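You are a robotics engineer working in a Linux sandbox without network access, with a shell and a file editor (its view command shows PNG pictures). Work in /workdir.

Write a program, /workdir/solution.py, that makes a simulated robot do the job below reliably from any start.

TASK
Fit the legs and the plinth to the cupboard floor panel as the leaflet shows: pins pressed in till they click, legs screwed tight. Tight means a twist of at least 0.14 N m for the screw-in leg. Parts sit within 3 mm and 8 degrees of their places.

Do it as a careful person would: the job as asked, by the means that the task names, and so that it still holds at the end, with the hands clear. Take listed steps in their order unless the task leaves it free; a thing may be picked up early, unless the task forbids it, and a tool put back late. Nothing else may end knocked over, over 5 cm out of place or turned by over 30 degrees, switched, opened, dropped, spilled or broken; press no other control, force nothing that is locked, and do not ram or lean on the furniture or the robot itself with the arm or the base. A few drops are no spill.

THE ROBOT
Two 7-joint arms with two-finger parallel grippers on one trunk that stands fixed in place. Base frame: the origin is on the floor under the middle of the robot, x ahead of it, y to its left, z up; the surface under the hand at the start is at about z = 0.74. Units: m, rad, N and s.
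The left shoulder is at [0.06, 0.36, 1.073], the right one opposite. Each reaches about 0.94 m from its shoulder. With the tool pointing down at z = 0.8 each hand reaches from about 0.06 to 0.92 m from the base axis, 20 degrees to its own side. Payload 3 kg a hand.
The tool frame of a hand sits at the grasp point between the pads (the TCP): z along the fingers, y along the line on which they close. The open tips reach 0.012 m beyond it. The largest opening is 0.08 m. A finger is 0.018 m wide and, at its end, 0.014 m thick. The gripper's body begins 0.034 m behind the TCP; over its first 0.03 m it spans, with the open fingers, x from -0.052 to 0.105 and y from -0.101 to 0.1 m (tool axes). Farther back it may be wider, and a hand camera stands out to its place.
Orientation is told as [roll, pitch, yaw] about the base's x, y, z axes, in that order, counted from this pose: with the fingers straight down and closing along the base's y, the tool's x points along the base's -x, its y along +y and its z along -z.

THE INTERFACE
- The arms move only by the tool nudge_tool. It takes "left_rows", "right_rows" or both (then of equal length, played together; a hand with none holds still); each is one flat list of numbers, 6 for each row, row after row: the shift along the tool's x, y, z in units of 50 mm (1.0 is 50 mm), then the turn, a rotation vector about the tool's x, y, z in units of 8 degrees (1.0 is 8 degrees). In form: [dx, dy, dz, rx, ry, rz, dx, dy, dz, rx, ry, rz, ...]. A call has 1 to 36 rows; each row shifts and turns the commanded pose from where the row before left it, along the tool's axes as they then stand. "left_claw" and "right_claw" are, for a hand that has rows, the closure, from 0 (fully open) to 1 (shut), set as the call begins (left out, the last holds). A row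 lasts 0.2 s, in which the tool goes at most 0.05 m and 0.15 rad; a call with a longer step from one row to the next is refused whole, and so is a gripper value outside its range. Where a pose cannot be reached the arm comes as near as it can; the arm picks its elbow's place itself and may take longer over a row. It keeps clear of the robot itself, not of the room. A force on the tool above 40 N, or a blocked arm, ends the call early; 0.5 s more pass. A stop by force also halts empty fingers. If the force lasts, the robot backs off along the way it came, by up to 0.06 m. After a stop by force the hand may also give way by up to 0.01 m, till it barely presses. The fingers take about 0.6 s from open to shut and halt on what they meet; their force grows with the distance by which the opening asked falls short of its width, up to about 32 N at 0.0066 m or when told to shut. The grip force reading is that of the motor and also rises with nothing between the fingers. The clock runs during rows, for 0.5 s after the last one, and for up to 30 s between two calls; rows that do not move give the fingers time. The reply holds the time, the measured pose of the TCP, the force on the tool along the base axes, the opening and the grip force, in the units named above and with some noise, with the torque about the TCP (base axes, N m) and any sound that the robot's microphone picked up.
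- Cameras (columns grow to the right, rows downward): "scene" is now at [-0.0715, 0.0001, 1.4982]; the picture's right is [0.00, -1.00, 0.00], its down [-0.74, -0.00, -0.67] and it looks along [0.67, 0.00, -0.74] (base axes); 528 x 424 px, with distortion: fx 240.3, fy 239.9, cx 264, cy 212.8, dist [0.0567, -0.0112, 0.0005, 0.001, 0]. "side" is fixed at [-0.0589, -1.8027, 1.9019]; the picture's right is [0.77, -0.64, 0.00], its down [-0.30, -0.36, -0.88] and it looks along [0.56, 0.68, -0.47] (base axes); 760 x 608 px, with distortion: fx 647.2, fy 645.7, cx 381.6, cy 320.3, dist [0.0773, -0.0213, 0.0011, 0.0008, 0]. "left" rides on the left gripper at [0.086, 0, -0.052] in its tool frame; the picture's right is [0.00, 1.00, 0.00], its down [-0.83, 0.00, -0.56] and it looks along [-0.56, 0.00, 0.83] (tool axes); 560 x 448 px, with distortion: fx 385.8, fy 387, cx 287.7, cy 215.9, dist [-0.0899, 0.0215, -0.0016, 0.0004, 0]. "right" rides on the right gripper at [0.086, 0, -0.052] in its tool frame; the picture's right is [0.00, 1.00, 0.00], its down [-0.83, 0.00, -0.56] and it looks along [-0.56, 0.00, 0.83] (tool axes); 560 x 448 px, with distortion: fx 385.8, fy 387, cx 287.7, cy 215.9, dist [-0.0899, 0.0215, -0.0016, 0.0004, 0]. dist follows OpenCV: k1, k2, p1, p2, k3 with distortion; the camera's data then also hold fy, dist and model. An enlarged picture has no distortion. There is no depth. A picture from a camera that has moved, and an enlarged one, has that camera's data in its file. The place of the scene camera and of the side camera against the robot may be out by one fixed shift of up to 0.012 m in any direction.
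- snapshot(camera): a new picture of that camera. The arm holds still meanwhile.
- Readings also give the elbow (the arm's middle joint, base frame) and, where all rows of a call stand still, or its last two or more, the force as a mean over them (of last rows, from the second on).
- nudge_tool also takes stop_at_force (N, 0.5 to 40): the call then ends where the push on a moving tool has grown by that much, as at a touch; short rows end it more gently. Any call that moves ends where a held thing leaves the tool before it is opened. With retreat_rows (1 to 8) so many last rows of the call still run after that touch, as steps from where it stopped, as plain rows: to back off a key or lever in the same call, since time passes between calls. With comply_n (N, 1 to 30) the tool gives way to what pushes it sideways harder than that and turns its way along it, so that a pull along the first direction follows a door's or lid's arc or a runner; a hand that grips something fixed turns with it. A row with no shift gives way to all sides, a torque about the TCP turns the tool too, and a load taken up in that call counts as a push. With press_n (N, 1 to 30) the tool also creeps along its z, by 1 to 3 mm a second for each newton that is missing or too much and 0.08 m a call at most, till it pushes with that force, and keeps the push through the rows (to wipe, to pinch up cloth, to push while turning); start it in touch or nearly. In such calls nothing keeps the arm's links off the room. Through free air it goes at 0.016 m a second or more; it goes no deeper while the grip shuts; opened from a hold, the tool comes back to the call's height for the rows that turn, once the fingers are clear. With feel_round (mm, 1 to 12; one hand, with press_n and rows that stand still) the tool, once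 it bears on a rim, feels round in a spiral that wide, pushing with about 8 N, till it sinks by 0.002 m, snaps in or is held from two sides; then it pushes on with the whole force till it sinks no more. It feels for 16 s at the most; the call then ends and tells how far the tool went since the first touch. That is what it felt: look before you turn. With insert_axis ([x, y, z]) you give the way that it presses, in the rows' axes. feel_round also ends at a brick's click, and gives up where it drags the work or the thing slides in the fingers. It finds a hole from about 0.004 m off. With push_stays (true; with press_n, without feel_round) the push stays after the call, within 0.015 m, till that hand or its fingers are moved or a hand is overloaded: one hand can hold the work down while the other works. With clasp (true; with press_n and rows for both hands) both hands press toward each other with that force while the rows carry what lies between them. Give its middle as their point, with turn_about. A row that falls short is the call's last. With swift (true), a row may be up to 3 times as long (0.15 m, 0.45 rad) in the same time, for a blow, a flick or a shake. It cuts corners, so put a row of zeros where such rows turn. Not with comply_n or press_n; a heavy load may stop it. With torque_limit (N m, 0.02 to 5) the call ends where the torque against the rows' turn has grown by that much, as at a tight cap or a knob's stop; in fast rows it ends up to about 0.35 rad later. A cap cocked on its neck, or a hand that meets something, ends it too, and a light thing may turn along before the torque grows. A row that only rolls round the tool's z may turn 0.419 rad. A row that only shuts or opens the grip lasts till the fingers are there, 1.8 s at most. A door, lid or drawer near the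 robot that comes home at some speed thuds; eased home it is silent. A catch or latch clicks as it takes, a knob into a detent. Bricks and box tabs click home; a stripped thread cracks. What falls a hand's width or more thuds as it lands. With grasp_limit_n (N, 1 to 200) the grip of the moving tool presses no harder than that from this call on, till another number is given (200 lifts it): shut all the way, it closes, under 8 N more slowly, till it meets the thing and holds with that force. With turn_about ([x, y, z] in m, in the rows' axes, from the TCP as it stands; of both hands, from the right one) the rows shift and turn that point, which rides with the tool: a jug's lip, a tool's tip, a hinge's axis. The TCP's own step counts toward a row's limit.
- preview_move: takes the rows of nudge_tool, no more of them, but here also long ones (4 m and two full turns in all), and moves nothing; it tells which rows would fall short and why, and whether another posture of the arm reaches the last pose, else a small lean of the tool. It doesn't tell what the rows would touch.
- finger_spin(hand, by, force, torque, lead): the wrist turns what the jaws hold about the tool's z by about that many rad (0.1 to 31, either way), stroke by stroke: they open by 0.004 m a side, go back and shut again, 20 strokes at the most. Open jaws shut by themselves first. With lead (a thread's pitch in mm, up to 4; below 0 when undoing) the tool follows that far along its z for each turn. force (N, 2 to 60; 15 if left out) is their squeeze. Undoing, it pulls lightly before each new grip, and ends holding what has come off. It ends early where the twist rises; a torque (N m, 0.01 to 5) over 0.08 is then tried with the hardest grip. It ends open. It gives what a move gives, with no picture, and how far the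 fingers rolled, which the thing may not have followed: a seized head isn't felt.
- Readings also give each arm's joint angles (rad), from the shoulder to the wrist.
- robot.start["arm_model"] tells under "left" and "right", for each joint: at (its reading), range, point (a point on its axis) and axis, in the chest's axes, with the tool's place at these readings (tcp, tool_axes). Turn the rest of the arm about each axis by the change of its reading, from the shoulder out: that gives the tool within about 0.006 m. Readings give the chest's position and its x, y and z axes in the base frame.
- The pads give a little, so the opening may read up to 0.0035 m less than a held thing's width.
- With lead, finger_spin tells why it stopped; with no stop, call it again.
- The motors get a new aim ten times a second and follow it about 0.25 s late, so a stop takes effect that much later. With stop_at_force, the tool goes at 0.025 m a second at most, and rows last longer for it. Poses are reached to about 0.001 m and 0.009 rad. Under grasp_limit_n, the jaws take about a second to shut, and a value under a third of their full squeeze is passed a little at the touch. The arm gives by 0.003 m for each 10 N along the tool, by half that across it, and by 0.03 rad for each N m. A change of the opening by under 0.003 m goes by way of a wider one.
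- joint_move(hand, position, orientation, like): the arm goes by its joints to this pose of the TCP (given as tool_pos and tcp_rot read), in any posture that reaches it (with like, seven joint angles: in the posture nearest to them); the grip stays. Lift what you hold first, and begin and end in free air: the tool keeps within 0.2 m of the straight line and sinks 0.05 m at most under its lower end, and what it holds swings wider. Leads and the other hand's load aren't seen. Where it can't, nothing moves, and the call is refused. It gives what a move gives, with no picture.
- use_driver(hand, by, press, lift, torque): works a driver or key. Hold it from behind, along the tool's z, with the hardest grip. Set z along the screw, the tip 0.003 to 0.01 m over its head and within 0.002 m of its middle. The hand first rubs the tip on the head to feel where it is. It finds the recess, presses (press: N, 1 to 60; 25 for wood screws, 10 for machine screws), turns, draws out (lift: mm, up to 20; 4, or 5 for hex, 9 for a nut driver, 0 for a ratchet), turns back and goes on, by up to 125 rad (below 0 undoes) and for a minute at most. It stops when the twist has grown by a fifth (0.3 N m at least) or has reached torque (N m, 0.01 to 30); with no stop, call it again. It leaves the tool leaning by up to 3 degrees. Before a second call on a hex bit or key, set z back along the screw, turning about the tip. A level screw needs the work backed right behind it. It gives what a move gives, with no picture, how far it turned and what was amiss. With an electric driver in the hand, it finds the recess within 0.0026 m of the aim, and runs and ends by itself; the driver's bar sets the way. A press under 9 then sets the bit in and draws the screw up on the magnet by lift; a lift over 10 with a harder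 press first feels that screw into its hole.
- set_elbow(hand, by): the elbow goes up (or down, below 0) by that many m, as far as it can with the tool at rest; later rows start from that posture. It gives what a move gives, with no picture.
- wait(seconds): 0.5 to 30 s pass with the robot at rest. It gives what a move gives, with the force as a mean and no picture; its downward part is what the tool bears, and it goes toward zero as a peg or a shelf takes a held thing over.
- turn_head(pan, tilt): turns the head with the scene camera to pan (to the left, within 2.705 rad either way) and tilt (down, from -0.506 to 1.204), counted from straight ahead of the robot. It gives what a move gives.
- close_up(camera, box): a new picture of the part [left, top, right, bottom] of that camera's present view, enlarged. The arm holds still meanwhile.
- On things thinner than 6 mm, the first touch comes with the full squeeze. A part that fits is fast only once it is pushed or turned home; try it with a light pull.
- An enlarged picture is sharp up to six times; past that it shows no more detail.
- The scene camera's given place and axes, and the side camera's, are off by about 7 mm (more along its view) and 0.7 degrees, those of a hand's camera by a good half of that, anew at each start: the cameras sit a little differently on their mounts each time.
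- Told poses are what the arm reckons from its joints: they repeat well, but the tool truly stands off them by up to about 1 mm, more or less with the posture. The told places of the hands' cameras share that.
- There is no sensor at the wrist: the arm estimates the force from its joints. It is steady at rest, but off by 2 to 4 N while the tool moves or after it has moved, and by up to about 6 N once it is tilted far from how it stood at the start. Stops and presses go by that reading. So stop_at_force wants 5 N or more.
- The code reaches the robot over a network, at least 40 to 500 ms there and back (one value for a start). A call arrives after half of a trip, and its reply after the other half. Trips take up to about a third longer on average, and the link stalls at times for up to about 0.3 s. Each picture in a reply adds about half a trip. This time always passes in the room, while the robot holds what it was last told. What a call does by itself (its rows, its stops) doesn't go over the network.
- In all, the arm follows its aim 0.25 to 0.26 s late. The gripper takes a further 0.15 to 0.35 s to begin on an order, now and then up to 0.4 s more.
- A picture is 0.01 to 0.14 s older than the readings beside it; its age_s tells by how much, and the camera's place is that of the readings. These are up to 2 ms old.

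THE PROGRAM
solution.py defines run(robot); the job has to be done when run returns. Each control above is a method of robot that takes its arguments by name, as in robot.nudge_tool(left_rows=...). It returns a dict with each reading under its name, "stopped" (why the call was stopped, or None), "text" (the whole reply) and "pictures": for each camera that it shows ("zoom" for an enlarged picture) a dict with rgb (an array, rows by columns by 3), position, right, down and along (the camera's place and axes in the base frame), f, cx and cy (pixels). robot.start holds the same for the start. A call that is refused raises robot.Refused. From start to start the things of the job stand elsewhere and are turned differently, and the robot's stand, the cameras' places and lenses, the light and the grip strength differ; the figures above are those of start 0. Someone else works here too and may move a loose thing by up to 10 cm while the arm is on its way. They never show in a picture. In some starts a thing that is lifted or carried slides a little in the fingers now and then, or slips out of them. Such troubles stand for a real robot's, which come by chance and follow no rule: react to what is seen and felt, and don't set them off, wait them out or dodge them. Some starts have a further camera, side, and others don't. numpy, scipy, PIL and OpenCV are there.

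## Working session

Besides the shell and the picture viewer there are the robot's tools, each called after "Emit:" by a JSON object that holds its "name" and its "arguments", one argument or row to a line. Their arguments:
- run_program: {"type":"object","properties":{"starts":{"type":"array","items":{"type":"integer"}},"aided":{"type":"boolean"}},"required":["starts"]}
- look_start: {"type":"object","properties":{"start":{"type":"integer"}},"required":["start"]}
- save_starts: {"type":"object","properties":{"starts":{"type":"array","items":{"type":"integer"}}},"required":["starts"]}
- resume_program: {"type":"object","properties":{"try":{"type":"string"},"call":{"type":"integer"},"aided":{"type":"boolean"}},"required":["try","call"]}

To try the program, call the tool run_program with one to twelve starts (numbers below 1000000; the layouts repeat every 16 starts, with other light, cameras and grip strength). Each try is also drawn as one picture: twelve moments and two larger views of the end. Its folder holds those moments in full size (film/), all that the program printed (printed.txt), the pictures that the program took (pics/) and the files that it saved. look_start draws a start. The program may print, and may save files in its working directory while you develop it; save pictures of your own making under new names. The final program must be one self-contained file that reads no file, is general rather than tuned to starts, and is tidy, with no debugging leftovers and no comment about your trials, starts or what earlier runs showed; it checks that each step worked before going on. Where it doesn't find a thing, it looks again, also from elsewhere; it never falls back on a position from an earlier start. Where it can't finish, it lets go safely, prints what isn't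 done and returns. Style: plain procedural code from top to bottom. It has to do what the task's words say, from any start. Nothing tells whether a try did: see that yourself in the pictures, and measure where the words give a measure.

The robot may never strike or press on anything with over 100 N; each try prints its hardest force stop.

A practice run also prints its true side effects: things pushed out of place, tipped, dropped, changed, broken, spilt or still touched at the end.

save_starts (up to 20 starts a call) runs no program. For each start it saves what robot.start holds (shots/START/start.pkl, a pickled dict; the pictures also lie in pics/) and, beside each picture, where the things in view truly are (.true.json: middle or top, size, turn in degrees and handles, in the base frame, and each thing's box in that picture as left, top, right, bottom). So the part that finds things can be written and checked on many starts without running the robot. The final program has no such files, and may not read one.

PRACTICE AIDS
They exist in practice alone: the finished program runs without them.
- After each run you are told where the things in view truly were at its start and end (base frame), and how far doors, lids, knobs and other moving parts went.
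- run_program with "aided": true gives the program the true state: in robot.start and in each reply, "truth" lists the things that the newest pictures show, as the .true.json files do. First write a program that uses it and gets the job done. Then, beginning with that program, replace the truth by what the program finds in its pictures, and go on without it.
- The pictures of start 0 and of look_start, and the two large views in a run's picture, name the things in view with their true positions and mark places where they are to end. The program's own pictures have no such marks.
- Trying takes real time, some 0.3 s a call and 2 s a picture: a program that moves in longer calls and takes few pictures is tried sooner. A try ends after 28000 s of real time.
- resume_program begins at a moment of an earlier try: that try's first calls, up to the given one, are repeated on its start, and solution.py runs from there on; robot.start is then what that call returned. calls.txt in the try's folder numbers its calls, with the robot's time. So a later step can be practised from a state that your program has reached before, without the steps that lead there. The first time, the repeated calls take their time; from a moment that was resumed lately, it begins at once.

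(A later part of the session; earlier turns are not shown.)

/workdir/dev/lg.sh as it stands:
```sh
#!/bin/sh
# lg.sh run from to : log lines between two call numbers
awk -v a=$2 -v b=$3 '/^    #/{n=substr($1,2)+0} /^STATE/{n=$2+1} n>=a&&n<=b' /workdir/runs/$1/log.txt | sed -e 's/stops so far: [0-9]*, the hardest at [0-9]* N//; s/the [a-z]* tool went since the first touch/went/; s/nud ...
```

```bash
cd /workdir; cat src/k_plan.py; cat dev/trace.py; cat build.sh
```

```text
# ---------------------------------------------------------------- grasps, and the choice of the next move

AZIMUTHS = np.arange(36) * 10 * DEG
SLACK = 7 * MM
STANDOFF = 45 * MM
MIRROR = np.array([1, -1, 1])


def back(by):
    return pose([0, 0, -by])


def holds(kind, tool, width):
    """Whether both pads, and nothing else of the hand, meet the part, and the hand can get there."""
    skin = carry(inverse(tool), kind.skin)
    skin = skin[np.linalg.norm(skin, axis=1) < 0.12]
    pinched = skin[(abs(skin[:, 0]) < 8 * MM) & (abs(skin[:, 2] - 1.5 * MM) < 8.5 * MM), 1]
    if len(pinched) < 4 or min(pinched.max(), -pinched.min()) < width / 2 - 1.2 * MM:
        return False
    skin = skin[::3]
    return shape_gap(hand_shape(width), skin).min() > -0.8 * MM and \
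        shape_gap(hand_shape(width + SLACK), np.vstack([skin + UP * k * 8 * MM for k in range(4)])).min() > 1.5 * MM


def make_grasps(kind, grips):
    """A table of grasps, in rows of 36 azimuths, as poses of the tool in the part's frame.

    A grip names a point and a width (mm), tilts about the closing line (degrees), insets (mm, the first is the best),
    a cost, and up to which tilt the part can be fitted from it; None if it serves to pass the part to the other hand.
    The plinth may also be tipped as the fingers close.
    """
    rows = []
    for point, width, tilts, insets, cost, fitting in grips:
        for tilt in tilts:
            for rank, inset in enumerate(insets):
                tools = [pose(np.array(point) * MM) @ turn(2, a) @ turn(1, tilt * DEG) @ DOWNWARD @ back(inset * MM)
                         for a in AZIMUTHS]
                valid = np.resize([holds(kind, T, width * MM) for T in (tools[:1] if kind.round else tools)], 36)
                askew = min(abs(tilt) % 90, -abs(tilt) % 90) / (45 if kind is PLINTH else 20)
                unseen = 0.3 * (np.cos(AZIMUTHS - np.pi * (kind is SOCKET)) < 0.3) * (kind in (SOCKET, CLIP))
                for tip in (0, -8, 8, -15, 15) if kind is PLINTH else (0,):
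                    edge = pose([-16 * MM * (tip < 0), 0, 0])
                    costs = np.where(valid, cost + askew + 0.5 * rank + unseen + abs(tip) / 5, np.inf)
                    rows += [(T, edge @ turn(1, tip * DEG) @ inverse(edge) @ T, width * MM,
                              width * MM + SLACK + abs(tip) * 3.6 * MM, c, fitting is not None and abs(tilt) <= fitting,
                              fitting is None and not 0 < tilt < 120)
                             for T, c in zip(tools, costs) if valid.any()]
    names = ("tool", "approach", "width", "opening", "cost", "fits", "passes")
    return Record(**{name: np.array(column) for name, column in zip(names, zip(*rows))})


def grasp_tables():
    near, across = (0, 15, -15, 23, -23, 30, -30, 38, -38, 45, -45), (-105, -90, -75, 75, 90, 105)
    steep, below = near + (60, -60, 75, -75, 90, -90), range(120, 241, 30)
    around = steep + tuple(range(105, 256, 15))
    return {kind.name: make_grasps(kind, grips) for kind, grips in (
        (SOCKET, [((0, 0, 26), 38, steep, (2, 7), 0, 30),
                  ((0, 0, 2), 55.6, below, (4,), 1, None), ((0, 0, -3), 55.6, across, (2,), 1, None)]),
        (PIN, [((0, 0, 8), 13.9, around, (5.5, 8, 10, 11.5), 0, 30), ((0, 0, -11), 7.6, around, (6.5, 8.5), 0.3, None)]
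         + [((0, 0, z), 13.9, across, (7, 9), 0.5, -1) for z in (3, -1, -4)]),
        (CLIP, [((0, 0, 6.6), 47.4, near, (7.5, 10, 12.5), 0, 30), ((-36, 0, 6.6), 17.8, near, (7.5, 10, 12.5), 1, 30),
                ((-11.4, 0, 6.6), 69.2, near, (7.5, 10, 12.5), 1.5, -1)]),
        (LEG, [((0, 0, 61.3), 54.6, steep, (0.7, 5), 0, 0), ((0, 0, 22), 31.8, across, (2,), 0.5, None),
               ((0, 0, -11), 21, below, (2,), 1, None)]),
        (PLINTH, [((-8, 0, 89), 16, range(-40, 41, 10), (0,), 0, 40)]))}


def make_room(world, without):
    """Height maps for planning, with a bit for the owner of each cell: first all that is fixed, then each loose part."""
    others = [t for t in world.things if t is not without]
    loose, bare = [t for t in others if not t.fitted], Record(ground=np.full_like(world.ground, TABLE))
    fixed = heights_with(world, [t for t in others if t.fitted] + world.ghosts)
    margins = [(10 if t.kind is PLINTH else 2) * CELL for t in loose]
    layers = np.array([widened(fixed, CELL)] + [widened(heights_with(bare, [t]), m) for t, m in zip(loose, margins)])
    heights = layers.max(axis=0)
    return Record(loose=loose, fixed=fixed, heights=heights, roomy=widened(heights, 3 * CELL),
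                  owner=(1 << layers.argmax(axis=0)).astype(np.int32))


def crowding(room, points):
    """For each cloud of points: a cost for its closeness to other things, and the bits of the loose parts in its way."""
    index, level = cells(points), points[..., 2] - 1.2 * MM
    met = np.bitwise_or.reduce(room.owner.take(index) * (room.heights.take(index) > level), axis=1)
    cost = (room.roomy.take(index) > level).any(axis=1) + 5 * (met & 1)
    return np.where((room.fixed.take(index) > level).any(axis=1), np.inf, cost), met >> 1


def hand_points(tools, openings):
    """The hand's surface at many poses, and a little way back from them."""
    tools = tools.astype(np.float32)
    parts = [(FINGER_CLOUD, 0.5), (FINGER_CLOUD * MIRROR, -0.5), (BODY_CLOUD, 0)]
    points = np.hstack([cloud.astype(np.float32) @ tools[:, :3, :3].transpose(0, 2, 1)
                        + (tools[:, :3, 3] + side * openings[:, None].astype(np.float32) * tools[:, :3, 1])[:, None]
                        for cloud, side in parts])
    return np.hstack([points, points[:, ::3] - np.float32(STANDOFF) * tools[:, None, :3, 2]])


def pose_costs(world, room, tools, openings, wanted):
    """For each arm and each of the wanted tool poses: what it costs to stand there, and the loose parts in the way."""
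    costs, blockers = np.full((2, len(tools)), np.inf), np.zeros((2, len(tools)), np.int32)
    lean = np.arccos(np.clip(-tools[:, 2, 2], -1, 1))
    chosen = np.flatnonzero(wanted & (lean < 62 * DEG))
    if len(chosen):
        cost, blockers[:, chosen] = crowding(room, hand_points(tools[chosen], openings[chosen]))
        chosen, cost = chosen[cost < np.inf], cost[cost < np.inf]
    for k, arm in enumerate(world.arms if len(chosen) else []):
        across = (2 * k - 1) * carry(arm.bench, tools[chosen, :3, 3])[:, 1]
        ease, forearm = postures(arm, tools[chosen])
        closeness, met = crowding(room, forearm - np.float32(8 * MM * UP))
        blockers[k, chosen] |= met
        costs[k, chosen] = np.where((ease > 0) & (across < 0.27), cost + closeness + 0.7 * lean[chosen]
                                    + 4 * np.maximum(0.25 - ease, 0) + 3 * np.maximum(across + 0.1, 0), np.inf)
    return costs, blockers


def named(room, bits):
    return [t for k, t in enumerate(room.loose) if bits >> k & 1]


def clearing_cost(room, bits):
    return sum((7 if t.kind is PLINTH else 5) * (bits >> k & 1) for k, t in enumerate(room.loose))


def misgivings(world, tools):
    """A cost for tool poses that are like one at which a grasp or a fit has failed."""
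    return sum(3.0 * (np.linalg.norm(tools[:, :3, 3] - T[:3, 3], axis=1) < 20 * MM)
               * (np.minimum(tools[:, :3, 2] @ T[:3, 2], abs(tools[:, :3, 1] @ T[:3, 1])) > np.cos(22 * DEG))
               for T in world.failed)


def goal_costs(world, room, kind, goal):
    """For each arm and grasp: the cost of fitting the part, the parts in the way, and the turn of a round part."""
    grasps = world.grasps[kind.name]
    costs, blockers = pose_costs(world, room, goal @ grasps.tool, grasps.width + SLACK, grasps.fits & (grasps.cost < np.inf))
    blockers = blockers | crowding(room, carry(goal, kind.skin[::3])[None])[1]
    if kind.thread:
        blockers[:] = np.bitwise_or.reduce(blockers[costs < np.inf])
    eyes = (goal @ grasps.tool @ world.arms[0].lens)[:, None, :3, 3]
    sight = goal[:3, 3] + np.linspace(0.15, 0.5, 8)[:, None] * (eyes - goal[:3, 3])
    unseen = (room.fixed.take(cells(sight)) > sight[..., 2]).any(axis=1) * (kind is PIN)
    costs = costs + clearing_cost(room, blockers) + 2.5 * unseen + misgivings(world, goal @ grasps.tool)
    used = asked = np.tile(np.arange(len(grasps.cost)), (2, 1))
    if kind.round:
        used = (costs.reshape(2, -1, 36).argmin(axis=2) + asked[:, ::36]).repeat(36, axis=1)
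    return Record(goal=goal, cost=np.take_along_axis(costs, used, axis=1), turn=(used - asked) * 10 * DEG,
                  blockers=np.take_along_axis(blockers, used, axis=1))


def headroom(blocked):
    """The heights that parked parts must stay under: within the work area, and clear of the arm on blocked routes."""
    depths = np.where(footprint(WORK_AREA), np.float32(-1), np.float32(1))
    for arm, tool in [stand for route in blocked for stand in route.stands]:
        points = np.vstack([carry(tool, hand_cloud(0.08)), postures(arm, tool[None])[1][0] - 10 * MM * UP])
        np.maximum.at(depths.reshape(-1), cells(points), -points[:, 2])
    return -widened(depths, 18 * MM)


def parkings(world, room, thing, attitude, blocked):
    """Poses in which the part would rest in that attitude on a level spot, out of the way; the best first."""
    kind, level = thing.kind, np.where(HOLLOW | footprint(CLUTTER), np.float32(-1), world.ground)
    skin = carry(attitude, kind.skin - kind.middle * [1, 1, 0])
    foot = skin[(skin[:, 2] < skin[:, 2].min() + 1 * MM) & (np.linalg.norm(skin[:, :2], axis=1) < 70 * MM)]
    spots = np.stack(np.meshgrid(np.arange(-160, 250, 20), np.arange(-340, 330, 20), 0), -1).reshape(-1, 3) * MM
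    spots[:, 2] = level.take(cells(spots)) - skin[:, 2].min()
    poses = np.tile([turn(2, yaw) for yaw in AZIMUTHS[::3]], (len(spots), 1, 1))
    poses[:, :3, 3] = spots.repeat(12, axis=0)
    skin, foot, flip = skin[::len(skin) // 150 + 1], foot[::len(foot) // 30 + 1], [[1], [1], [-1], [1]]
    poses = poses[(poses[:, 2, 3] > -0.1) & (sunk(widened(-level, 8 * MM), poses * flip, foot) < 1.5 * MM)]
    poses = poses[(sunk(widened(room.heights, 8 * MM), poses, skin) < 0.5 * MM) & (sunk(-headroom(blocked), poses * flip, skin) < 0)]
    points = skin[::4] @ poses[:, :3, :3].transpose(0, 2, 1) + poses[:, None, :3, 3]
    berth = np.where(points[..., 2].max(axis=1) > 48 * MM, 115 * MM, 50 * MM)

    def intrusion(place):
        return np.maximum(1 - np.linalg.norm(points[..., :2] - place[:2], axis=2).min(axis=1) / berth, 0)

    sacred = [np.array(at) * MM for at in SOCKET_HOLES + PIN_HOLES] + [centre_of(route.thing) for route in blocked]
    cost = (2 * np.linalg.norm(poses[:, :3, 3] - centre_of(thing), axis=1) + 30 * sum(intrusion(p) for p in sacred)
            + sum(4 * intrusion(centre_of(t)) + 2 * (np.linalg.norm(poses[:, :2, 3] - centre_of(t)[:2], axis=1) < 80 * MM)
                  for t in room.loose)
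            + 2 * (kind is not PLINTH) * (solid_gap(SOCKET_RACK, poses[:, :3, 3] * [1, 1, 0] - 10 * MM * UP) < 0)
            + 20 * np.maximum(carry(world.arms[0].bench, poses[:, :3, 3])[:, 0] - 0.73, 0))
    order = np.argsort(cost)
    best = np.r_[order[:240], order[240:1800:7]]
    poses[:, 2, 3] += 0.8 * MM
    return Record(poses=poses[best] @ attitude @ pose(-kind.middle * [1, 1, 0]), cost=cost[best])


def spot_costs(world, room, spots, tool, width):
    """For each arm and spot, what it costs to hold the part there with that grasp."""
    count = len(spots.poses)
    costs, blockers = pose_costs(world, room, spots.poses @ tool, np.full(count, width + SLACK), np.ones(count, bool))
    return np.where(blockers, np.inf, costs)


def best_parking(world, room, spots, k, tool, width):
    """The cost and the pose of the best of the spots for that arm with that grasp."""
    costs = spots.cost + spot_costs(world, room, spots, tool, width)[k]
    return (costs.min(), spots.poses[costs.argmin()]) if (costs < np.inf).any() else (np.inf, None)


def hands_apart(first, first_width, second, second_width):
    """Whether one hand can take over from the other: the second comes in, shuts, and the first backs off."""
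    between = [inverse(first @ back(a * MM)) @ second @ back(b * MM) for a, b in ((0, 0), (0, 12), (0, 35), (12, 0), (35, 0))]
    cloud = np.vstack([hand_cloud(second_width + 2 * SLACK), finger_cloud(second_width)])
    return all(min(shape_gap(hand_shape(first_width + slack), carry(T, cloud)).min() for slack in (0, 2 * SLACK)) > 2.4 * MM
               for T in between)


def meeting_pose(world, room, left, right):
    """Where in the air the part is handed over, given the left and the right hand's grasps; or None."""
    across, down = unit(right[:3, 2] - left[:3, 2]), right[:3, 2] + left[:3, 2] + 0.01 * left[:3, 0]
    ahead = unit(np.cross(down, across))
    ways = [(height + 0.08 * (abs(roll) + abs(swing)), pose([-0.03, 0, height]) @ turn(0, swing) @ turn(1, roll)
             @ pose(axes=[ahead, across, np.cross(ahead, across)])) for height in (0.08, 0.13, 0.2)
            for roll in AZIMUTHS[::3] - np.pi for swing in (0, 0.4, -0.4)]
    poses = np.array([T for _, T in sorted(ways, key=lambda w: w[0])])
    good = np.ones(len(poses), bool)
    for arm, grasp in zip(world.arms, (left, right)):
        for tools in (poses @ grasp, poses @ grasp @ back(0.1)):
            good &= (ease_of(arm, tools, room.roomy) > 0.15) & (sunk(room.roomy, tools, hand_cloud(0.08)) < -15 * MM)
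    return poses[good.argmax()] if good.any() else None


def cheapest(costs, count, per_row):
    """Arms and grasps with the lowest costs, no more than so many from one row of the table."""
    chosen = []
    for k, n in zip(*np.unravel_index(np.argsort(costs, axis=None), costs.shape)):
        if costs[k, n] == np.inf or len(chosen) == count:
            break
        if sum(k == j and n // 36 == m // 36 for j, m in chosen) < per_row:
            chosen.append((k, n))
    return chosen


def settled(thing):
    """The part's pose for planning: a round part's frame is turned so that its y axis is level."""
    T = upright(thing.pose) if thing.pose[2, 2] > np.cos(2.5 * DEG) else thing.pose
    return T @ turn(2, np.arctan2(T[2, 1], T[2, 0]) if T[2, 2] < 0.9999 else -heading(T)) if thing.kind.round else T


def routes(world, thing, goals, blocked, limit):
    """Ways, cheaper than the limit, that take the part to one of the goals or onto a spot from which it is easier."""
    kind, grasps, room, start = thing.kind, world.grasps[thing.kind.name], make_room(world, thing), settled(thing)
    picks, in_way = pose_costs(world, room, start @ grasps.approach, grasps.opening, grasps.cost < np.inf)
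    picks = picks + grasps.cost + clearing_cost(room, in_way) + misgivings(world, start @ grasps.approach)
    ends, found = [goal_costs(world, room, kind, goal) for goal in goals], []

    def offer(cost, k, n, target, goal=None, bits=0, meeting=None, second=None):
        if cost < np.inf:
            j, m = (k, n) if second is None else (1 - k, second)
            stands = (world.arms[k], start @ grasps.approach[n]), (world.arms[j], target @ grasps.tool[m])
            found.append(Record(cost=cost, thing=thing, start=start, arm=world.arms[k], grasp=n, target=target, goal=goal,
                                meeting=meeting, second=second, stands=stands, blockers=named(room, in_way[k, n] | bits)))

    def worth(cost):
        return cost < min([limit] + [r.cost for r in found])

    # Straight to a goal.
    for end in ends:
        for k, n in cheapest(picks + end.cost, 1, 1):
            offer(picks[k, n] + end.cost[k, n], k, n, end.goal @ turn(2, end.turn[k, n]), end.goal, end.blockers[k, n])
    rest_of_way = min([end.cost.min() for end in ends], default=0)
    again = 4 * thing.moves + rest_of_way
    if not worth(picks.min() + 3 + rest_of_way):
        return found

    # Onto a spot, standing.
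    standing = parkings(world, room, thing, np.eye(4), blocked)
    if ends:
        fitting = grasps.cost + np.min([end.cost for end in ends], axis=0)
        onward = [spot_costs(world, room, standing, grasps.tool[m], grasps.width[m])[k] + fitting[k, m]
                  for k in (0, 1) for m in np.argsort(fitting[k], kind="stable")[:36:12]]
        standing.cost += np.clip(np.min(onward, axis=0) - fitting.min(), 0, 9) if fitting.min() < np.inf else np.inf
    steep = -grasps.tool[:, 2, 2] > np.cos(62 * DEG)
    for k, n in cheapest(np.where(steep, picks + grasps.tool[:, 2, 2], np.inf), 6, 1):
        if worth(picks[k, n] + 3 + again):
            cost, spot = best_parking(world, room, standing, k, grasps.tool[n], grasps.width[n])
            offer(picks[k, n] + 3 + again + cost, k, n, spot)
    if start[2, 2] > 0.7 or kind in (CLIP, PLINTH):
        return found

    # By way of the other hand.
    for k, n in cheapest(np.where(grasps.passes, picks, np.inf), 6, 2):
        fitting = np.min([end.cost[1 - k] for end in ends], axis=0) if ends else np.where(grasps.fits, 0, np.inf)
        for _, m in cheapest((grasps.cost + fitting)[None], 110, 36)[::2] if worth(picks[k, n] + 4 + rest_of_way) else []:
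            if hands_apart(grasps.tool[n], grasps.width[n], grasps.tool[m], grasps.width[m]):
                meeting = meeting_pose(world, room, *(grasps.tool[[n, m]][::1 - 2 * k]))
                end = min(ends, key=lambda e: e.cost[1 - k, m], default=None)
                if meeting is not None and end:
                    offer(picks[k, n] + 4 + grasps.cost[m] + end.cost[1 - k, m], k, n, end.goal @ turn(2, end.turn[1 - k, m]),
                          end.goal, end.blockers[1 - k, m], meeting, m)
                elif meeting is not None:
                    cost, spot = best_parking(world, room, standing, 1 - k, grasps.tool[m], grasps.width[m])
                    offer(picks[k, n] + 4 + grasps.cost[m] + cost, k, n, spot, None, 0, meeting, m)
                break

    # Onto a spot, lying as it does, where there is room for a grasp from which it can be passed.
    if worth(picks.min() + 9 + again):
        lying = parkings(world, room, thing, pose(axes=start[:3, :3]), blocked)
        m = np.where(grasps.passes, grasps.cost + 5 * (start @ grasps.tool)[:, 2, 2], np.inf).argmin()
        lying.cost += np.minimum(spot_costs(world, room, lying, grasps.tool[m] @ back(2 * MM), grasps.width[m]).min(axis=0), 9)
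        for k, n in cheapest(picks, 4, 1):
            cost, spot = best_parking(world, room, lying, k, grasps.tool[n], grasps.width[n])
            offer(picks[k, n] + 9 + again + cost, k, n, spot)
    return found


def next_route(world, things, goals, blocked=()):
    """The cheapest move for one of these parts, or else the move that takes something out of its way."""
    best = None
    for thing in sorted(things, key=lambda t: -t.pose[2, 2]):
        best = min(routes(world, thing, goals, blocked, best.cost if best else np.inf) + [best] * bool(best),
                   key=lambda r: r.cost, default=None)
    if best and best.blockers:
        blocked = list(blocked) + [best]
        return next_route(world, [t for t in best.blockers if all(t is not r.thing for r in blocked)], [], blocked)
    return best


KINDS = (SOCKET, PIN, CLIP, LEG, PLINTH)
GOALS = [(SOCKET, [pose([x * MM, y * MM, 0.7 * MM]) @ turn(2, np.pi * (x > 0)) for x, y in SOCKET_HOLES]),
         (PIN, [pose([x * MM, y * MM, 4.7 * MM]) for x, y in PIN_HOLES]),
         (CLIP, [pose([x * MM, y * MM, 5.5 * MM]) for x, y in SOCKET_HOLES if x < 0]),
         (LEG, [pose([x * MM, y * MM, 34.2 * MM]) for x, y in SOCKET_HOLES]),
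         (PLINTH, [pose([-111.3 * MM, 0, 0])])]




# ================================================================ development tracing
import pickle, time, os, io, traceback
np.set_printoptions(precision=1, suppress=True, linewidth=220)
OUT = open('log.txt', 'w'); STATE = Record(calls=0, world=None, robot=None, t0=time.time(), pics=0, step=0, last=None)
os.makedirs('dbg', exist_ok=True)
def say(*a): print(*a, file=OUT, flush=True)
def P(T): return '(%.1f,%.1f,%.1f t%.1f y%.1f)' % (*(T[:3, 3] * 1000), angle_between(abs(T[2, 2]) * UP + T[:3, 2] * [1, 1, 0], UP) / DEG, heading(T) / DEG)
def D(A, B): return str(pose_step(inverse(A) @ B) / np.repeat([MM, DEG], 3))
def JT(arm, r, hand):
    q = np.array(r[hand + '_joint angles']); u = solve_joints(arm, told_tool(r, hand)[None])[0][0]; f = forearms(arm, np.array([q, u]))
    return 'J%s low %.0f/%.0f' % (np.array2string(q, precision=2), *(f[..., 2].min(axis=1) * 1000))
class Proxy:
    def __init__(s, robot): s.r = robot; s.start = robot.start; s.Refused = robot.Refused
    def __getattr__(s, name):
        def call(**kw):
            r = getattr(s.r, name)(**kw); STATE.calls += 1; STATE.last = r
            if name == 'close_up': return r
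            hand = kw.get('hand') or ('left' if 'left_rows' in kw else 'right')
            odd = [l[:200] for l in r['text'].split('\n') if l and not l.startswith(('left_', 'right_', 'chest', 'head ', 'time', 'truth', 'left joints', 'right joints'))]
            opts = {k.replace(hand + '_', ''): (len(v) // 6 if 'rows' in k else round(v, 2) if isinstance(v, float) else v) for k, v in kw.items() if k not in ('hand', 'insert_axis')}
            w = STATE.world; arm = w and w.arms[hand == 'right']
            where = P(inverse(arm.bench) @ told_tool(r, hand)) if arm else ''
            say('    #%d %.0fs' % (STATE.calls, r['time']), hand[0], name[:6], ' '.join('%s=%s' % kv for kv in opts.items()), where, 'F', np.array(r[hand + '_wrist_force']), 'o%.1f' % (r[hand + '_opening'] * 1000), ' | '.join(odd), JT(arm, r, hand) if arm and (name != 'nudge_tool' and name != 'wait' or 'reach' in r['text'] or told_tool(r, hand)[2, 2] > -0.9) else '')
            return r
        return call
class Pk(pickle.Pickler):
    def persistent_id(s, o):
        if isinstance(o, Proxy): return 'robot'
        if isinstance(o, Record) and any(o is k for k in KINDS): return o.name
        for i, g in enumerate(g for _, gs in GOALS for g in gs):
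            if o is g: return str(i)
        if isinstance(o, dict) and STATE.world and o is STATE.world.grasps: return 'grasps'
class Uk(pickle.Unpickler):
    def persistent_load(s, n): return [g for _, gs in GOALS for g in gs][int(n)] if n.isdigit() else STATE.robot if n == 'robot' else grasp_tables() if n == 'grasps' else {k.name: k for k in KINDS}[n]
def draw(v, items, name):
    im = (255 * (v.rgb[..., ::-1] / 255.) ** (1 / 1.4)).astype(np.uint8)
    for n, (shape, T) in enumerate(items):
        p, w = visible_edges(shape, (inverse(T) @ v.camera)[:3, 3])
        for u in project(v, carry(T, p)):
            if 0 <= u[0] < im.shape[1] - 2 and 0 <= u[1] < im.shape[0] - 2: im[int(u[1] + .5):int(u[1] + 2.5), int(u[0] + .5):int(u[0] + 2.5)] = [(0, 255, 255), (255, 0, 255)][n]
    cv2.imwrite('dbg/%s.jpg' % name, im)
def wrap(name, before=None, after=None):
    f = globals()[name]
    def g(*a, **k):
        if before: before(*a, **k)
        r = f(*a, **k)
        if after: after(r, *a, **k)
        return r
    globals()[name] = g
def a_refit(r, world, thing, T, views, frame, spreads, *x):
    if thing.fitted and T is not thing.pose and mismatch(thing.kind, T, thing.pose)[1] > 0.01: return
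    say('  refit', thing.kind.name, 'grade %.2f' % r[1], P(r[0]), 'moved', pose_step(inverse(frame) @ r[0] @ inverse(T) @ frame) / np.repeat([MM, DEG], 3))
    for i, v in list(enumerate(views))[-2:]:
        if not hasattr(v, 'tag'): v.tag = '%03d_%s%d' % (STATE.calls, thing.kind.name, i)
        if r[1] > getattr(v, 'best', -9) or thing is not v.arm.held: v.best = r[1]; draw(v, [(thing.kind, r[0])], v.tag)
    if r[1] < 0.6:
        with open('dbg/%03d_refit.pkl' % STATE.calls, 'wb') as f: Pk(f).dump((world, thing, T, [Record(**{**vars(v), 'tones': None}) for v in views], frame, spreads))
wrap('refit', None, a_refit)
def a_route(r, world, things, goals, spare=()):
    if len(spare): return
    if r is None: return say('ROUTE none', [(t.kind.name, P(t.pose)) for t in things])
    G = world.grasps[r.thing.kind.name]
    say('ROUTE', r.thing.kind.name, P(r.thing.pose), r.arm.hand, 'c%.1f' % r.cost, 'tool', P(r.start @ G.approach[r.grasp]), 'mis%d w%d' % (angle_between(-G.tool[r.grasp][:3, 2], UP) / DEG, G.width[r.grasp] * 1000), 'HAND' * (r.meeting is not None), 'PARK' * (r.goal is None), '->', P(r.target), 'real %.0f cpu %.0f' % (time.time() - STATE.t0, time.process_time()))
wrap('next_route', None, a_route)
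def b_adv(world, kind, goals):
    with open('dbg/state%03d.pkl' % STATE.calls, 'wb') as f: Pk(f).dump(world)
    say('STATE', STATE.calls)
wrap('advance', b_adv)
wrap('find_bench', lambda w: setattr(STATE, 'world', w))
wrap('calibrate', None, lambda r, arm, v: say('CAL', arm.hand, round(r, 2), pose_step(arm.mount) * 1000, P(arm.bench)))
wrap('take_stock', None, lambda r, w, *a: say('STOCK', r, ' '.join('%s%s%.2f' % (t.kind.name[:2], P(t.pose), t.grade) for t in w.things if not t.fitted and not hasattr(t, 'told') and not setattr(t, 'told', 1))))
wrap('forget', lambda w, t, *a, **k: say('FORGET', t.kind.name, P(t.pose)))
wrap('measure_grip', None, lambda r, w, arm, *a, **k: say('  grip', pose_step(arm.grip @ DOWNWARD)[:3] * 1000, 'axis', arm.grip[:3, 2] * 100))
wrap('line_up', None, lambda r, w, arm, T: say('  lineup mouth', P(r[0]), 'seat', P(r[1])))
wrap('insert', None, lambda r, w, arm, T, a: say('INSERT', r))
wrap('press', None, lambda r, arm, *a, **k: arm.held and say('  held at', P(arm.held.pose)))
wrap('seated', None, lambda r, kind, T, goal: say('SEATED', r, kind.name, D(goal, T)))
wrap('unwind', lambda arm: say('UNWIND', arm.hand, arm.joints))
def a_screw(r, world, arm, target):
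    say('SCREWED', r)
    if not r or not os.path.exists('/workdir/dev/twist') or hasattr(STATE, 'twisted'): return
    STATE.twisted = 1
    tq = lambda r: np.array(r[arm.hand + '_wrist_torque'])[2]
    stay(arm, 3, 0); r = take_readings(arm, arm.robot.wait(seconds=1)); say('TWIST before %.3f' % tq(r), P(tool_of(arm)))
    t0 = tq(r)
    for k in range(12):
        r = follow(arm, [arm.aim @ turn(2, 0.25 * DEG)] * 3); say('TWIST %d %.3f' % (k, tq(r) - t0), P(tool_of(arm)), 'aim', P(aim_of(arm)))
        if abs(tq(r) - t0) > 0.2: break
    stay(arm, 3, 0.07)
wrap('screw_tight', None, a_screw)
_init = Setback.__init__
Setback.__init__ = lambda s, *a: (say('SETBACK', *a), Exception.__init__(s, *a))[1]
_run = run
def run(robot):
    STATE.robot = Proxy(robot)
    try:
        if 'arm_model' in robot.start and robot.start['time'] < 0.5: _run(STATE.robot)
        else:
            path = open('/workdir/dev/resume.txt').read().strip()
            STATE.world = world = Uk(open(path, 'rb')).load(); STATE.calls = int(path[-7:-4])
            vars(world).setdefault('ready', True); vars(world).setdefault('missed', []); vars(world).setdefault('ghosts', [])
            if os.path.exists('/workdir/dev/extra.py'): exec(open('/workdir/dev/extra.py').read(), globals(), dict(world=world))
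            else:
                assemble(world)
                for arm in world.arms: withdraw(world, arm)
    except Exception:
        say('CRASH', traceback.format_exc()); print('CRASH')
    say('END real %.0f cpu %.0f calls %d' % (time.time() - STATE.t0, time.process_time(), STATE.calls))
#!/bin/sh
cd /workdir; if [ "$1" = final ]; then cat src/*.py > solution.py; else cat src/*.py dev/trace.py > solution.py; fi; python -m pyflakes solution.py 2>/dev/null; python -c "import ast;ast.parse(open('solution.py').read())"; wc -l solution.py
```

```bash
cd /workdir; rm -f dev/twist; for r in 026_start32 026_start37 026_start36; do echo == $r; grep -h "finger" runs/$r/log.txt | cut -c1-420; done; ls runs/026_start32; cat runs/026_start32/printed.txt | head -20
```

```text
== 026_start32
    #431 955s l finger by=31 force=20 torque=0.25 lead=4 (61.1,103.8,99.7 t1.1 y48.9) F [ 2.3 -0.3 -0.7] o70.2 fingers rolled: 18.605 | strokes: 8 | stopped: the twist at the wrist rose to the torque asked for J[ 0.02  0.58  0.37  1.87 -0.31  0.76 -1.72] low 252/251
    #471 1073s r finger by=31 force=20 torque=0.25 lead=4 (-62.3,-106.2,99.6 t0.7 y109.9) F [-1.   0.6 -0.8] o70.1 fingers rolled: 16.93 | strokes: 6 J[ 0.61  0.35 -0.07  2.22  0.04  0.59  1.74] low 252/252
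    #475 1099s r finger by=31 force=20 torque=0.25 lead=4 (-62.2,-104.1,97.4 t0.7 y-133.7) F [ 1.1  1.4 -0.4] o69.1 fingers rolled: 1.763 | strokes: 3 | stopped: the twist at the wrist rose to the torque asked for J[ 0.71  0.35 -0.16  2.23  0.09  0.56 -0.32] low 247/247
    #497 1191s r finger by=31 force=20 torque=0.25 lead=4 (60.1,-105.0,98.8 t0.9 y79.5) F [-0.3  0.3 -0.3] o70.3 fingers rolled: 17.453 | strokes: 7 J[ 0.75  0.62 -0.33  1.79  0.28  0.75  2.03] low 249/249
    #499 1215s r finger by=31 force=20 torque=0.25 lead=4 (59.8,-106.0,98.2 t1.0 y167.4) F [-0.6  0.4  0.4] o70.2 fingers rolled: 1.239 | strokes: 3 | stopped: the twist at the wrist rose to the torque asked for J[ 0.48  0.59 -0.03  1.81  0.02  0.72  0.65] low 248/248
    #523 1322s l finger by=31 force=20 torque=0.25 lead=4 (-61.5,104.7,98.7 t1.3 y43.5) F [ 1.1 -0.6  0. ] o70.1 fingers rolled: 18.623 | strokes: 8 | stopped: the twist at the wrist rose to the torque asked for J[-0.27  0.38  0.69  2.29 -0.43  0.61 -1.63] low 252/252
== 026_start37
    #455 1028s l finger by=31 force=20 torque=0.25 lead=4 (60.1,104.9,101.7 t0.9 y43.9) F [-2.6  0.9  1.1] o70.1 fingers rolled: 18.989 | strokes: 8 | stopped: the twist at the wrist rose to the torque asked for J[ 0.02  0.7   0.38  1.66 -0.33  0.85 -1.84] low 254/253
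    #500 1159s r finger by=31 force=20 torque=0.25 lead=4 (60.6,-105.4,103.4 t0.8 y79.3) F [-0.1 -1.   0.1] o69.8 fingers rolled: 17.453 | strokes: 7 J[ 0.64  0.73 -0.26  1.58  0.22  0.85  2.06] low 253/253
    #505 1187s r finger by=31 force=20 torque=0.25 lead=4 (61.4,-105.5,96.9 t0.5 y-137.2) F [-0.7 -0.5 -0.7] o70.4 fingers rolled: 1.623 | strokes: 3 | stopped: the twist at the wrist rose to the torque asked for J[ 0.28  0.73  0.17  1.57 -0.16  0.84 -0.23] low 247/247
    #534 1292s r finger by=31 force=20 torque=0.25 lead=4 (-61.2,-106.0,99.3 t1.1 y79.6) F [-0.3 -0.6  0.2] o70.1 fingers rolled: 17.453 | strokes: 7 J[ 0.83  0.47 -0.33  2.05  0.27  0.67  2.07] low 252/251
    #540 1321s r finger by=31 force=20 torque=0.25 lead=4 (-62.2,-104.7,96.7 t0.3 y164.2) F [-1.1  0.1  0.3] o70.1 fingers rolled: 1.239 | strokes: 3 | stopped: the twist at the wrist rose to the torque asked for J[ 0.62  0.45 -0.11  2.06  0.07  0.63  0.73] low 247/248
    #571 1441s l finger by=31 force=20 torque=0.25 lead=4 (-62.7,105.4,98.5 t0.2 y46.5) F [-3.2  0.9 -0.4] o70.1 fingers rolled: 18.902 | strokes: 8 | stopped: the twist at the wrist rose to the torque asked for J[-0.21  0.47  0.62  2.15 -0.45  0.65 -1.61] low 250/250
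== 026_start36
    #431 995s r finger by=31 force=20 torque=0.25 lead=4 (60.6,-107.0,101.7 t0.4 y69.7) F [-1.4 -0.3  1.2] o70.2 fingers rolled: 17.628 | strokes: 7 J[ 0.58  0.52 -0.29  1.95  0.22  0.7   2.08] low 253/252
    #437 1024s r finger by=31 force=20 torque=0.25 lead=4 (61.8,-106.0,96.9 t0.2 y160.7) F [-0.9 -1.2  0.1] o70.2 fingers rolled: 1.239 | strokes: 3 | stopped: the twist at the wrist rose to the torque asked for J[ 0.39  0.52 -0.09  1.94  0.07  0.69  0.6 ] low 249/249
    #474 1144s r finger by=31 force=20 torque=0.25 lead=4 (-60.8,-105.6,105.0 t0.9 y59.6) F [ 0.  -0.7 -0.2] o70.2 fingers rolled: 17.802 | strokes: 7 J[ 1.32  0.39 -0.9   2.36  0.57  0.59  2.08] low 255/255
    #478 1171s r finger by=31 force=20 torque=0.25 lead=4 (-59.7,-105.7,96.5 t0.3 y154.1) F [-0.8 -1.   0. ] o70.2 fingers rolled: 1.239 | strokes: 3 | stopped: the twist at the wrist rose to the torque asked for J[ 0.9   0.3  -0.5   2.37  0.27  0.54  0.64] low 248/248
    #504 1274s r finger by=31 force=20 torque=0.25 lead=4 (-61.0,102.5,101.3 t0.6 y89.9) F [-1.5 -0.5  0.4] o70.2 fingers rolled: 17.279 | strokes: 7 J[ 1.05  0.52 -0.36  1.97  0.29  0.7   2.07] low 252/252
    #508 1301s r finger by=31 force=20 torque=0.25 lead=4 (-60.3,104.7,98.1 t0.4 y-134.2) F [-1.3 -2.8 -0.2] o70.2 fingers rolled: 1.641 | strokes: 3 | stopped: the twist at the wrist rose to the torque asked for J[ 0.59  0.5   0.11  1.97 -0.09  0.67 -0.04] low 248/249
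    #534 1406s r finger by=31 force=20 torque=0.25 lead=4 (61.6,102.8,100.9 t0.4 y99.6) F [ 0.8 -0.9  0.7] o69.8 fingers rolled: 17.104 | strokes: 6 J[ 0.75  0.76 -0.2   1.51  0.18  0.88  1.89] low 251/252
    #540 1435s r finger by=31 force=20 torque=0.25 lead=4 (61.7,103.0,96.8 t0.1 y-131.3) F [ 0.3 -0.1 -0.2] o70.2 fingers rolled: 1.536 | strokes: 3 | stopped: the twist at the wrist rose to the torque asked for J[ 0.42  0.77  0.21  1.51 -0.19  0.89 -0.16] low 249/248
calls.txt
dbg
film
film.png
log.txt
pics
printed.txt
solution.py
Setback: a plinth has slipped out of the left hand
Setback: the left hand was stopped on its way: stopped in row 1 (left hand): the held thing left the tool; the commanded pose is now the measured one
```

```bash
cd /workdir; dev/lg.sh 026_start32 224 268 200
```

```text
#224 500s r rows=6 (-25.7,-106.0,64.1 t0.7 y-11.1) F [0. 0.8 0.2] o20.8 
STATE 224
ROUTE plinth (155.1,-0.3,-18.2 t0.3 y0.0) left c6.2 tool (147.1,-0.3,70.8 t0.0 y90.0) mis0 w16 PARK -> (-40.0,240.8,-1.2 t0.0 y-90.0) real 765 cpu 108
#225 510s r rows=28 (-241.9,-448.9,294.5 t0.3 y180.0) F [-0.6 0.1 -0.3] o20.8 
UNWIND left [ 0.4 -1. -0.6 2.8 -0.5 1.3 0.2]
#226 511s l rows=4 (-242.0,390.4,340.2 t0.2 y-179.7) F [ 0.2 -0.9 0.7] o19.9 
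#227 513s l joint_ position=[0.58, 0.25, 1.12] orientation=[0, 0, 0] like=[0.10275394558807383, -0.08130425349512069, 0.1026416995768612, 2.0363075677683646, 0.008893134935276145, 1.186187968754063, 0
#228 517s l rows=16 claw=0.71 (147.0,0.4,185.9 t0.3 y90.2) F [ 1.4 -1. 0.6] o22.9 
 refit plinth grade 0.93 (154.4,-0.2,-18.1 t0.0 y-0.0) moved [-0.7 0.1 0.1 -0. 0. -0.1]
#230 521s l rows=6 saf=12 (146.8,-0.3,116.0 t0.3 y90.2) F [ 1.2 -0.9 0.6] o22.9 
 refit plinth grade 0.93 (154.5,-0.1,-18.0 t0.1 y-0.0) moved [ 0.1 0.2 0.1 -0.1 -0.1 -0. ]
#232 522s l rows=2 (146.4,0.8,116.3 t0.3 y90.3) F [ 1.7 -0.9 -0.3] o22.9 
#233 524s l rows=2 (146.5,-0.4,115.8 t0.3 y89.9) F [1.7 0.5 0.6] o22.9 
#234 526s l rows=4 saf=9 (146.7,0.4,79.1 t0.3 y89.9) F [ 0.8 -1.2 0.2] o22.9 
#235 527s l rows=2 saf=9 (146.8,0.6,71.1 t0.3 y89.9) F [ 0.8 -1.3 0. ] o22.9 
#236 528s l rows=1 claw=1.0 (146.8,0.6,71.3 t0.2 y90.0) F [ 0.9 -1. 0.5] o15.9 
#237 530s l rows=4 saf=16 (146.7,0.5,102.8 t0.4 y89.9) F [ 2.5 -1.6 -0.5] o0.0 
SETBACK a plinth has slipped out of the left hand
#238 531s r wait seconds=0.5 (-241.9,-448.9,294.4 t0.3 y180.0) F [ 1.6 -0.3 1.2] o20.8 
#239 532s r wait seconds=0.5 (-241.9,-448.9,294.4 t0.3 y180.0) F [1.7 0. 1.2] o20.8 
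FORGET plinth (155.0,-0.4,13.7 t0.2 y-0.1)
#240 533s l rows=5 (146.6,0.5,103.0 t0.3 y89.9) F [ 2. -0.3 0.5] o0.0 stopped in row 1 (left hand): the held thing left the tool; the commanded pose is now the measured one 
SETBACK the left hand was stopped on its way: stopped in row 1 (left hand): the held thing left the tool; the commanded pose is now the measured one
#241 534s r wait seconds=0.5 (-241.9,-448.9,294.4 t0.3 y180.0) F [1.6 0. 0.9] o20.8 
#242 535s l rows=5 (146.3,0.9,148.1 t0.3 y89.9) F [ 1.4 -1.2 0. ] o0.0 
#243 536s r wait seconds=0.5 (-241.9,-448.9,294.4 t0.3 y180.0) F [ 1.5 -0.3 1.5] o20.8 
#244 541s l rows=15 claw=0.0 (186.8,17.7,334.6 t21.0 y30.1) F [-0.5 0.6 -0.4] o80.0 
#246 546s l rows=23 claw=0.0 (80.1,43.0,325.3 t11.8 y149.7) F [ 0.5 -1.8 0.2] o80.0 
#248 551s l rows=18 claw=0.0 (111.8,-76.1,324.8 t12.1 y-120.1) F [ 1.4 -1.1 -0.3] o80.0 
STOCK True pl(154.6,-0.8,-18.7 t0.1 y0.3)0.92
STATE 249
ROUTE plinth (154.6,-0.8,-18.7 t0.1 y0.3) left c6.2 tool (146.6,-0.9,70.3 t0.0 y90.3) mis0 w16 PARK -> (-40.0,240.8,-1.2 t0.0 y-90.0) real 827 cpu 115
#250 563s l rows=25 claw=0.71 (145.8,-0.6,185.7 t0.3 y90.3) F [ 1.7 -1.2 0.6] o22.9 
 refit plinth grade 0.92 (154.4,-1.4,-18.5 t0.1 y0.3) moved [-0.3 -0.5 0.2 -0.1 -0.1 -0. ]
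#252 567s l rows=6 saf=12 (146.0,-1.6,115.3 t0.3 y90.3) F [ 1.4 -1.4 0.8] o22.9 
 refit plinth grade 0.91 (154.3,-1.1,-18.3 t0.2 y0.3) moved [-0.1 0.4 0.2 -0.1 -0. 0. ]
#254 568s l rows=2 (146.2,-0.6,115.5 t0.2 y90.3) F [ 2.3 -0.9 0.2] o22.9 
#255 570s l rows=4 saf=9 (146.2,-1.3,78.8 t0.2 y90.3) F [ 1.3 -1.2 -0.2] o22.9 
#256 571s l rows=2 saf=9 (146.4,-0.8,70.9 t0.2 y90.3) F [ 2.1 -0.1 0.7] o22.9 
#257 572s l rows=1 claw=1.0 (146.2,-0.8,70.8 t0.2 y90.3) F [ 1.5 -1.3 0.3] o15.9 
#258 574s l rows=5 saf=16 (146.0,-0.9,103.1 t0.3 y90.3) F [ 1.4 -1.8 -2.8] o15.9 
#259 576s l rows=4 (145.8,-1.0,132.6 t0.3 y90.3) F [ 0.3 -1.1 -4.2] o15.9 
 refit plinth grade 0.96 (154.0,-1.9,43.4 t0.5 y0.4) moved [ 0. 0.1 0.2 0. -0.3 -0.1]
 refit plinth grade 0.96 (154.0,-1.5,43.0 t0.3 y0.4) moved [ 0. 0.1 0.6 0. -0. -0.1]
 grip [-0.8 8.1 89.3] axis [ 0.9 0. -100. ]
#261 581s l rows=20 (-40.1,248.5,103.2 t0.4 y-0.0) F [ 0.8 -0.8 -4.5] o15.9 
 refit plinth grade 0.91 (-41.7,240.0,14.3 t0.6 y-90.0) moved [-0. 0. 0.2 -0. -0.4 0.1]
 refit plinth grade 0.92 (-43.2,240.0,14.5 t1.5 y-90.1) moved [ 0. -0. 0. -0. -1.3 0.1]
 grip [-1.4 8.1 89.4] axis [ 1.5 0. -100. ]
#263 582s l rows=2 (-40.5,248.6,96.0 t0.7 y-0.0) F [ 1.8 -0.6 -2.5] o15.9 
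#264 583s l rows=2 (-40.4,248.7,96.0 t0.7 y-0.0) F [ 1.8 -0.9 -2.7] o15.9 
#265 585s l rows=4 saf=5 (-40.0,248.4,86.9 t0.7 y-0.0) F [ 1.2 -0.4 -2.3] o15.9 STOP row 4
#266 586s l rows=2 claw=0.7 (-40.1,248.4,87.0 t1.1 y-0.0) F [ 0.7 -0.2 0.4] o23.8 
#267 588s l rows=6 (-40.9,248.5,131.4 t1.2 y-0.1) F [ 0.4 -0.2 -1.2] o23.8 
 refit plinth grade 0.82 (-40.2,240.7,-1.3 t0.1 y-90.0) moved [-0.2 -0. -0.1 -0.1 0. 0. ]
```

```bash
cd /workdir; for f in runs/02[0-6]*/log.txt runs/01[5-9]*/log.txt; do grep -B2 -H "SETBACK.*slipped" $f | cut -c1-170; done | head -90
```

```text
runs/020_start17/log.txt-  grip [ 3.7  0.7 12.3] axis [-48.7   1.9 -87.3]
runs/020_start17/log.txt-    #163 347s r nudge_ rows=26 (27.8,-68.1,120.4 t15.9 y-114.2) F [ 0.3  0.8 -1.3] o0.0 heard: thud | stopped in row 15 (right hand): the held th
runs/020_start17/log.txt:SETBACK a pin has slipped out of the right hand
runs/021_start26/log.txt-    #98 253s l nudge_ rows=1 claw=1.0 (-54.4,161.6,28.4 t2.9 y170.0) F [0.  1.1 1.5] o36.9  
runs/021_start26/log.txt-    #99 255s l nudge_ rows=4 stop_at_force=16 (-54.7,161.6,59.2 t2.9 y170.0) F [ 0.3 -0.4  1.4] o0.0 stopped in row 4 (left hand): the held thing
runs/021_start26/log.txt:SETBACK a socket has slipped out of the left hand
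runs/021_start29/log.txt-    #528 1058s r nudge_ rows=1 claw=1.0 (101.5,-323.5,67.6 t0.5 y80.7) F [0.9 0.2 0.2] o55.1  
runs/021_start29/log.txt-    #529 1061s r nudge_ rows=5 stop_at_force=16 (101.6,-323.4,100.4 t0.5 y80.7) F [ 2.3 -0.1 -0.1] o0.0 stopped in row 5 (right hand): the held t
runs/021_start29/log.txt:SETBACK a leg has slipped out of the right hand
runs/023_start26/log.txt-  grip [ 1.2  0.2 29.2] axis [  -2.2   -0.1 -100. ]
runs/023_start26/log.txt-    #66 192s l nudge_ rows=29 (61.9,105.2,74.3 t1.5 y179.8) F [ 0.1 -0.4  1.7] o0.0  
runs/023_start26/log.txt:SETBACK a socket has slipped out of the left hand
runs/023_start29/log.txt-  grip [-0.5  0.4 27.4] axis [   0.8   -0.1 -100. ]
runs/023_start29/log.txt-    #67 198s l nudge_ rows=12 (-17.5,147.7,124.3 t0.6 y-8.6) F [ 0.1 -2.1  0.2] o0.0 stopped in row 7 (left hand): the held thing left the tool; 
runs/023_start29/log.txt:SETBACK a socket has slipped out of the left hand
runs/024_start17/log.txt-  grip [-1.8  0.2 16.5] axis [ 26.1  -0.2 -96.5]
runs/024_start17/log.txt-    #430 838s l nudge_ rows=15 (-39.3,115.8,111.2 t14.3 y162.8) F [1.3 0.4 0.6] o0.0 stopped in row 13 (left hand): the held thing left the tool;
runs/024_start17/log.txt:SETBACK a clip has slipped out of the left hand
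runs/026_start32/log.txt-    #236 528s l nudge_ rows=1 claw=1.0 (146.8,0.6,71.3 t0.2 y90.0) F [ 0.9 -1.   0.5] o15.9  
runs/026_start32/log.txt-    #237 530s l nudge_ rows=4 stop_at_force=16 (146.7,0.5,102.8 t0.4 y89.9) F [ 2.5 -1.6 -0.5] o0.0  
runs/026_start32/log.txt:SETBACK a plinth has slipped out of the left hand
runs/026_start35/log.txt-    #367 855s r nudge_ rows=4 stop_at_force=16 (104.6,-321.0,98.8 t0.6 y169.2) F [ 1.2  1.9 -1.6] o54.8  
runs/026_start35/log.txt-    #368 857s r nudge_ rows=4 (103.9,-321.0,129.0 t0.6 y169.2) F [ 1.7  2.6 -0.2] o0.0 stopped in row 4 (right hand): the held thing left the too
runs/026_start35/log.txt:SETBACK a leg has slipped out of the right hand
runs/026_start37/log.txt-  grip [-0.5 -0.1 28.1] axis [   1.4    0.2 -100. ]
runs/026_start37/log.txt-    #66 204s l nudge_ rows=30 (62.3,105.6,71.0 t0.9 y160.2) F [-1.8  0.1  0.2] o0.0 stopped in row 30 (left hand): the held thing left the tool; 
runs/026_start37/log.txt:SETBACK a socket has slipped out of the left hand
runs/019_start18/log.txt-  held at (66.5,-98.9,16.8 t0.0 y-179.9)
runs/019_start18/log.txt-FORGET socket (66.5,-98.9,16.8 t0.0 y-179.9)
runs/019_start18/log.txt:SETBACK a socket has slipped out of the left hand
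```

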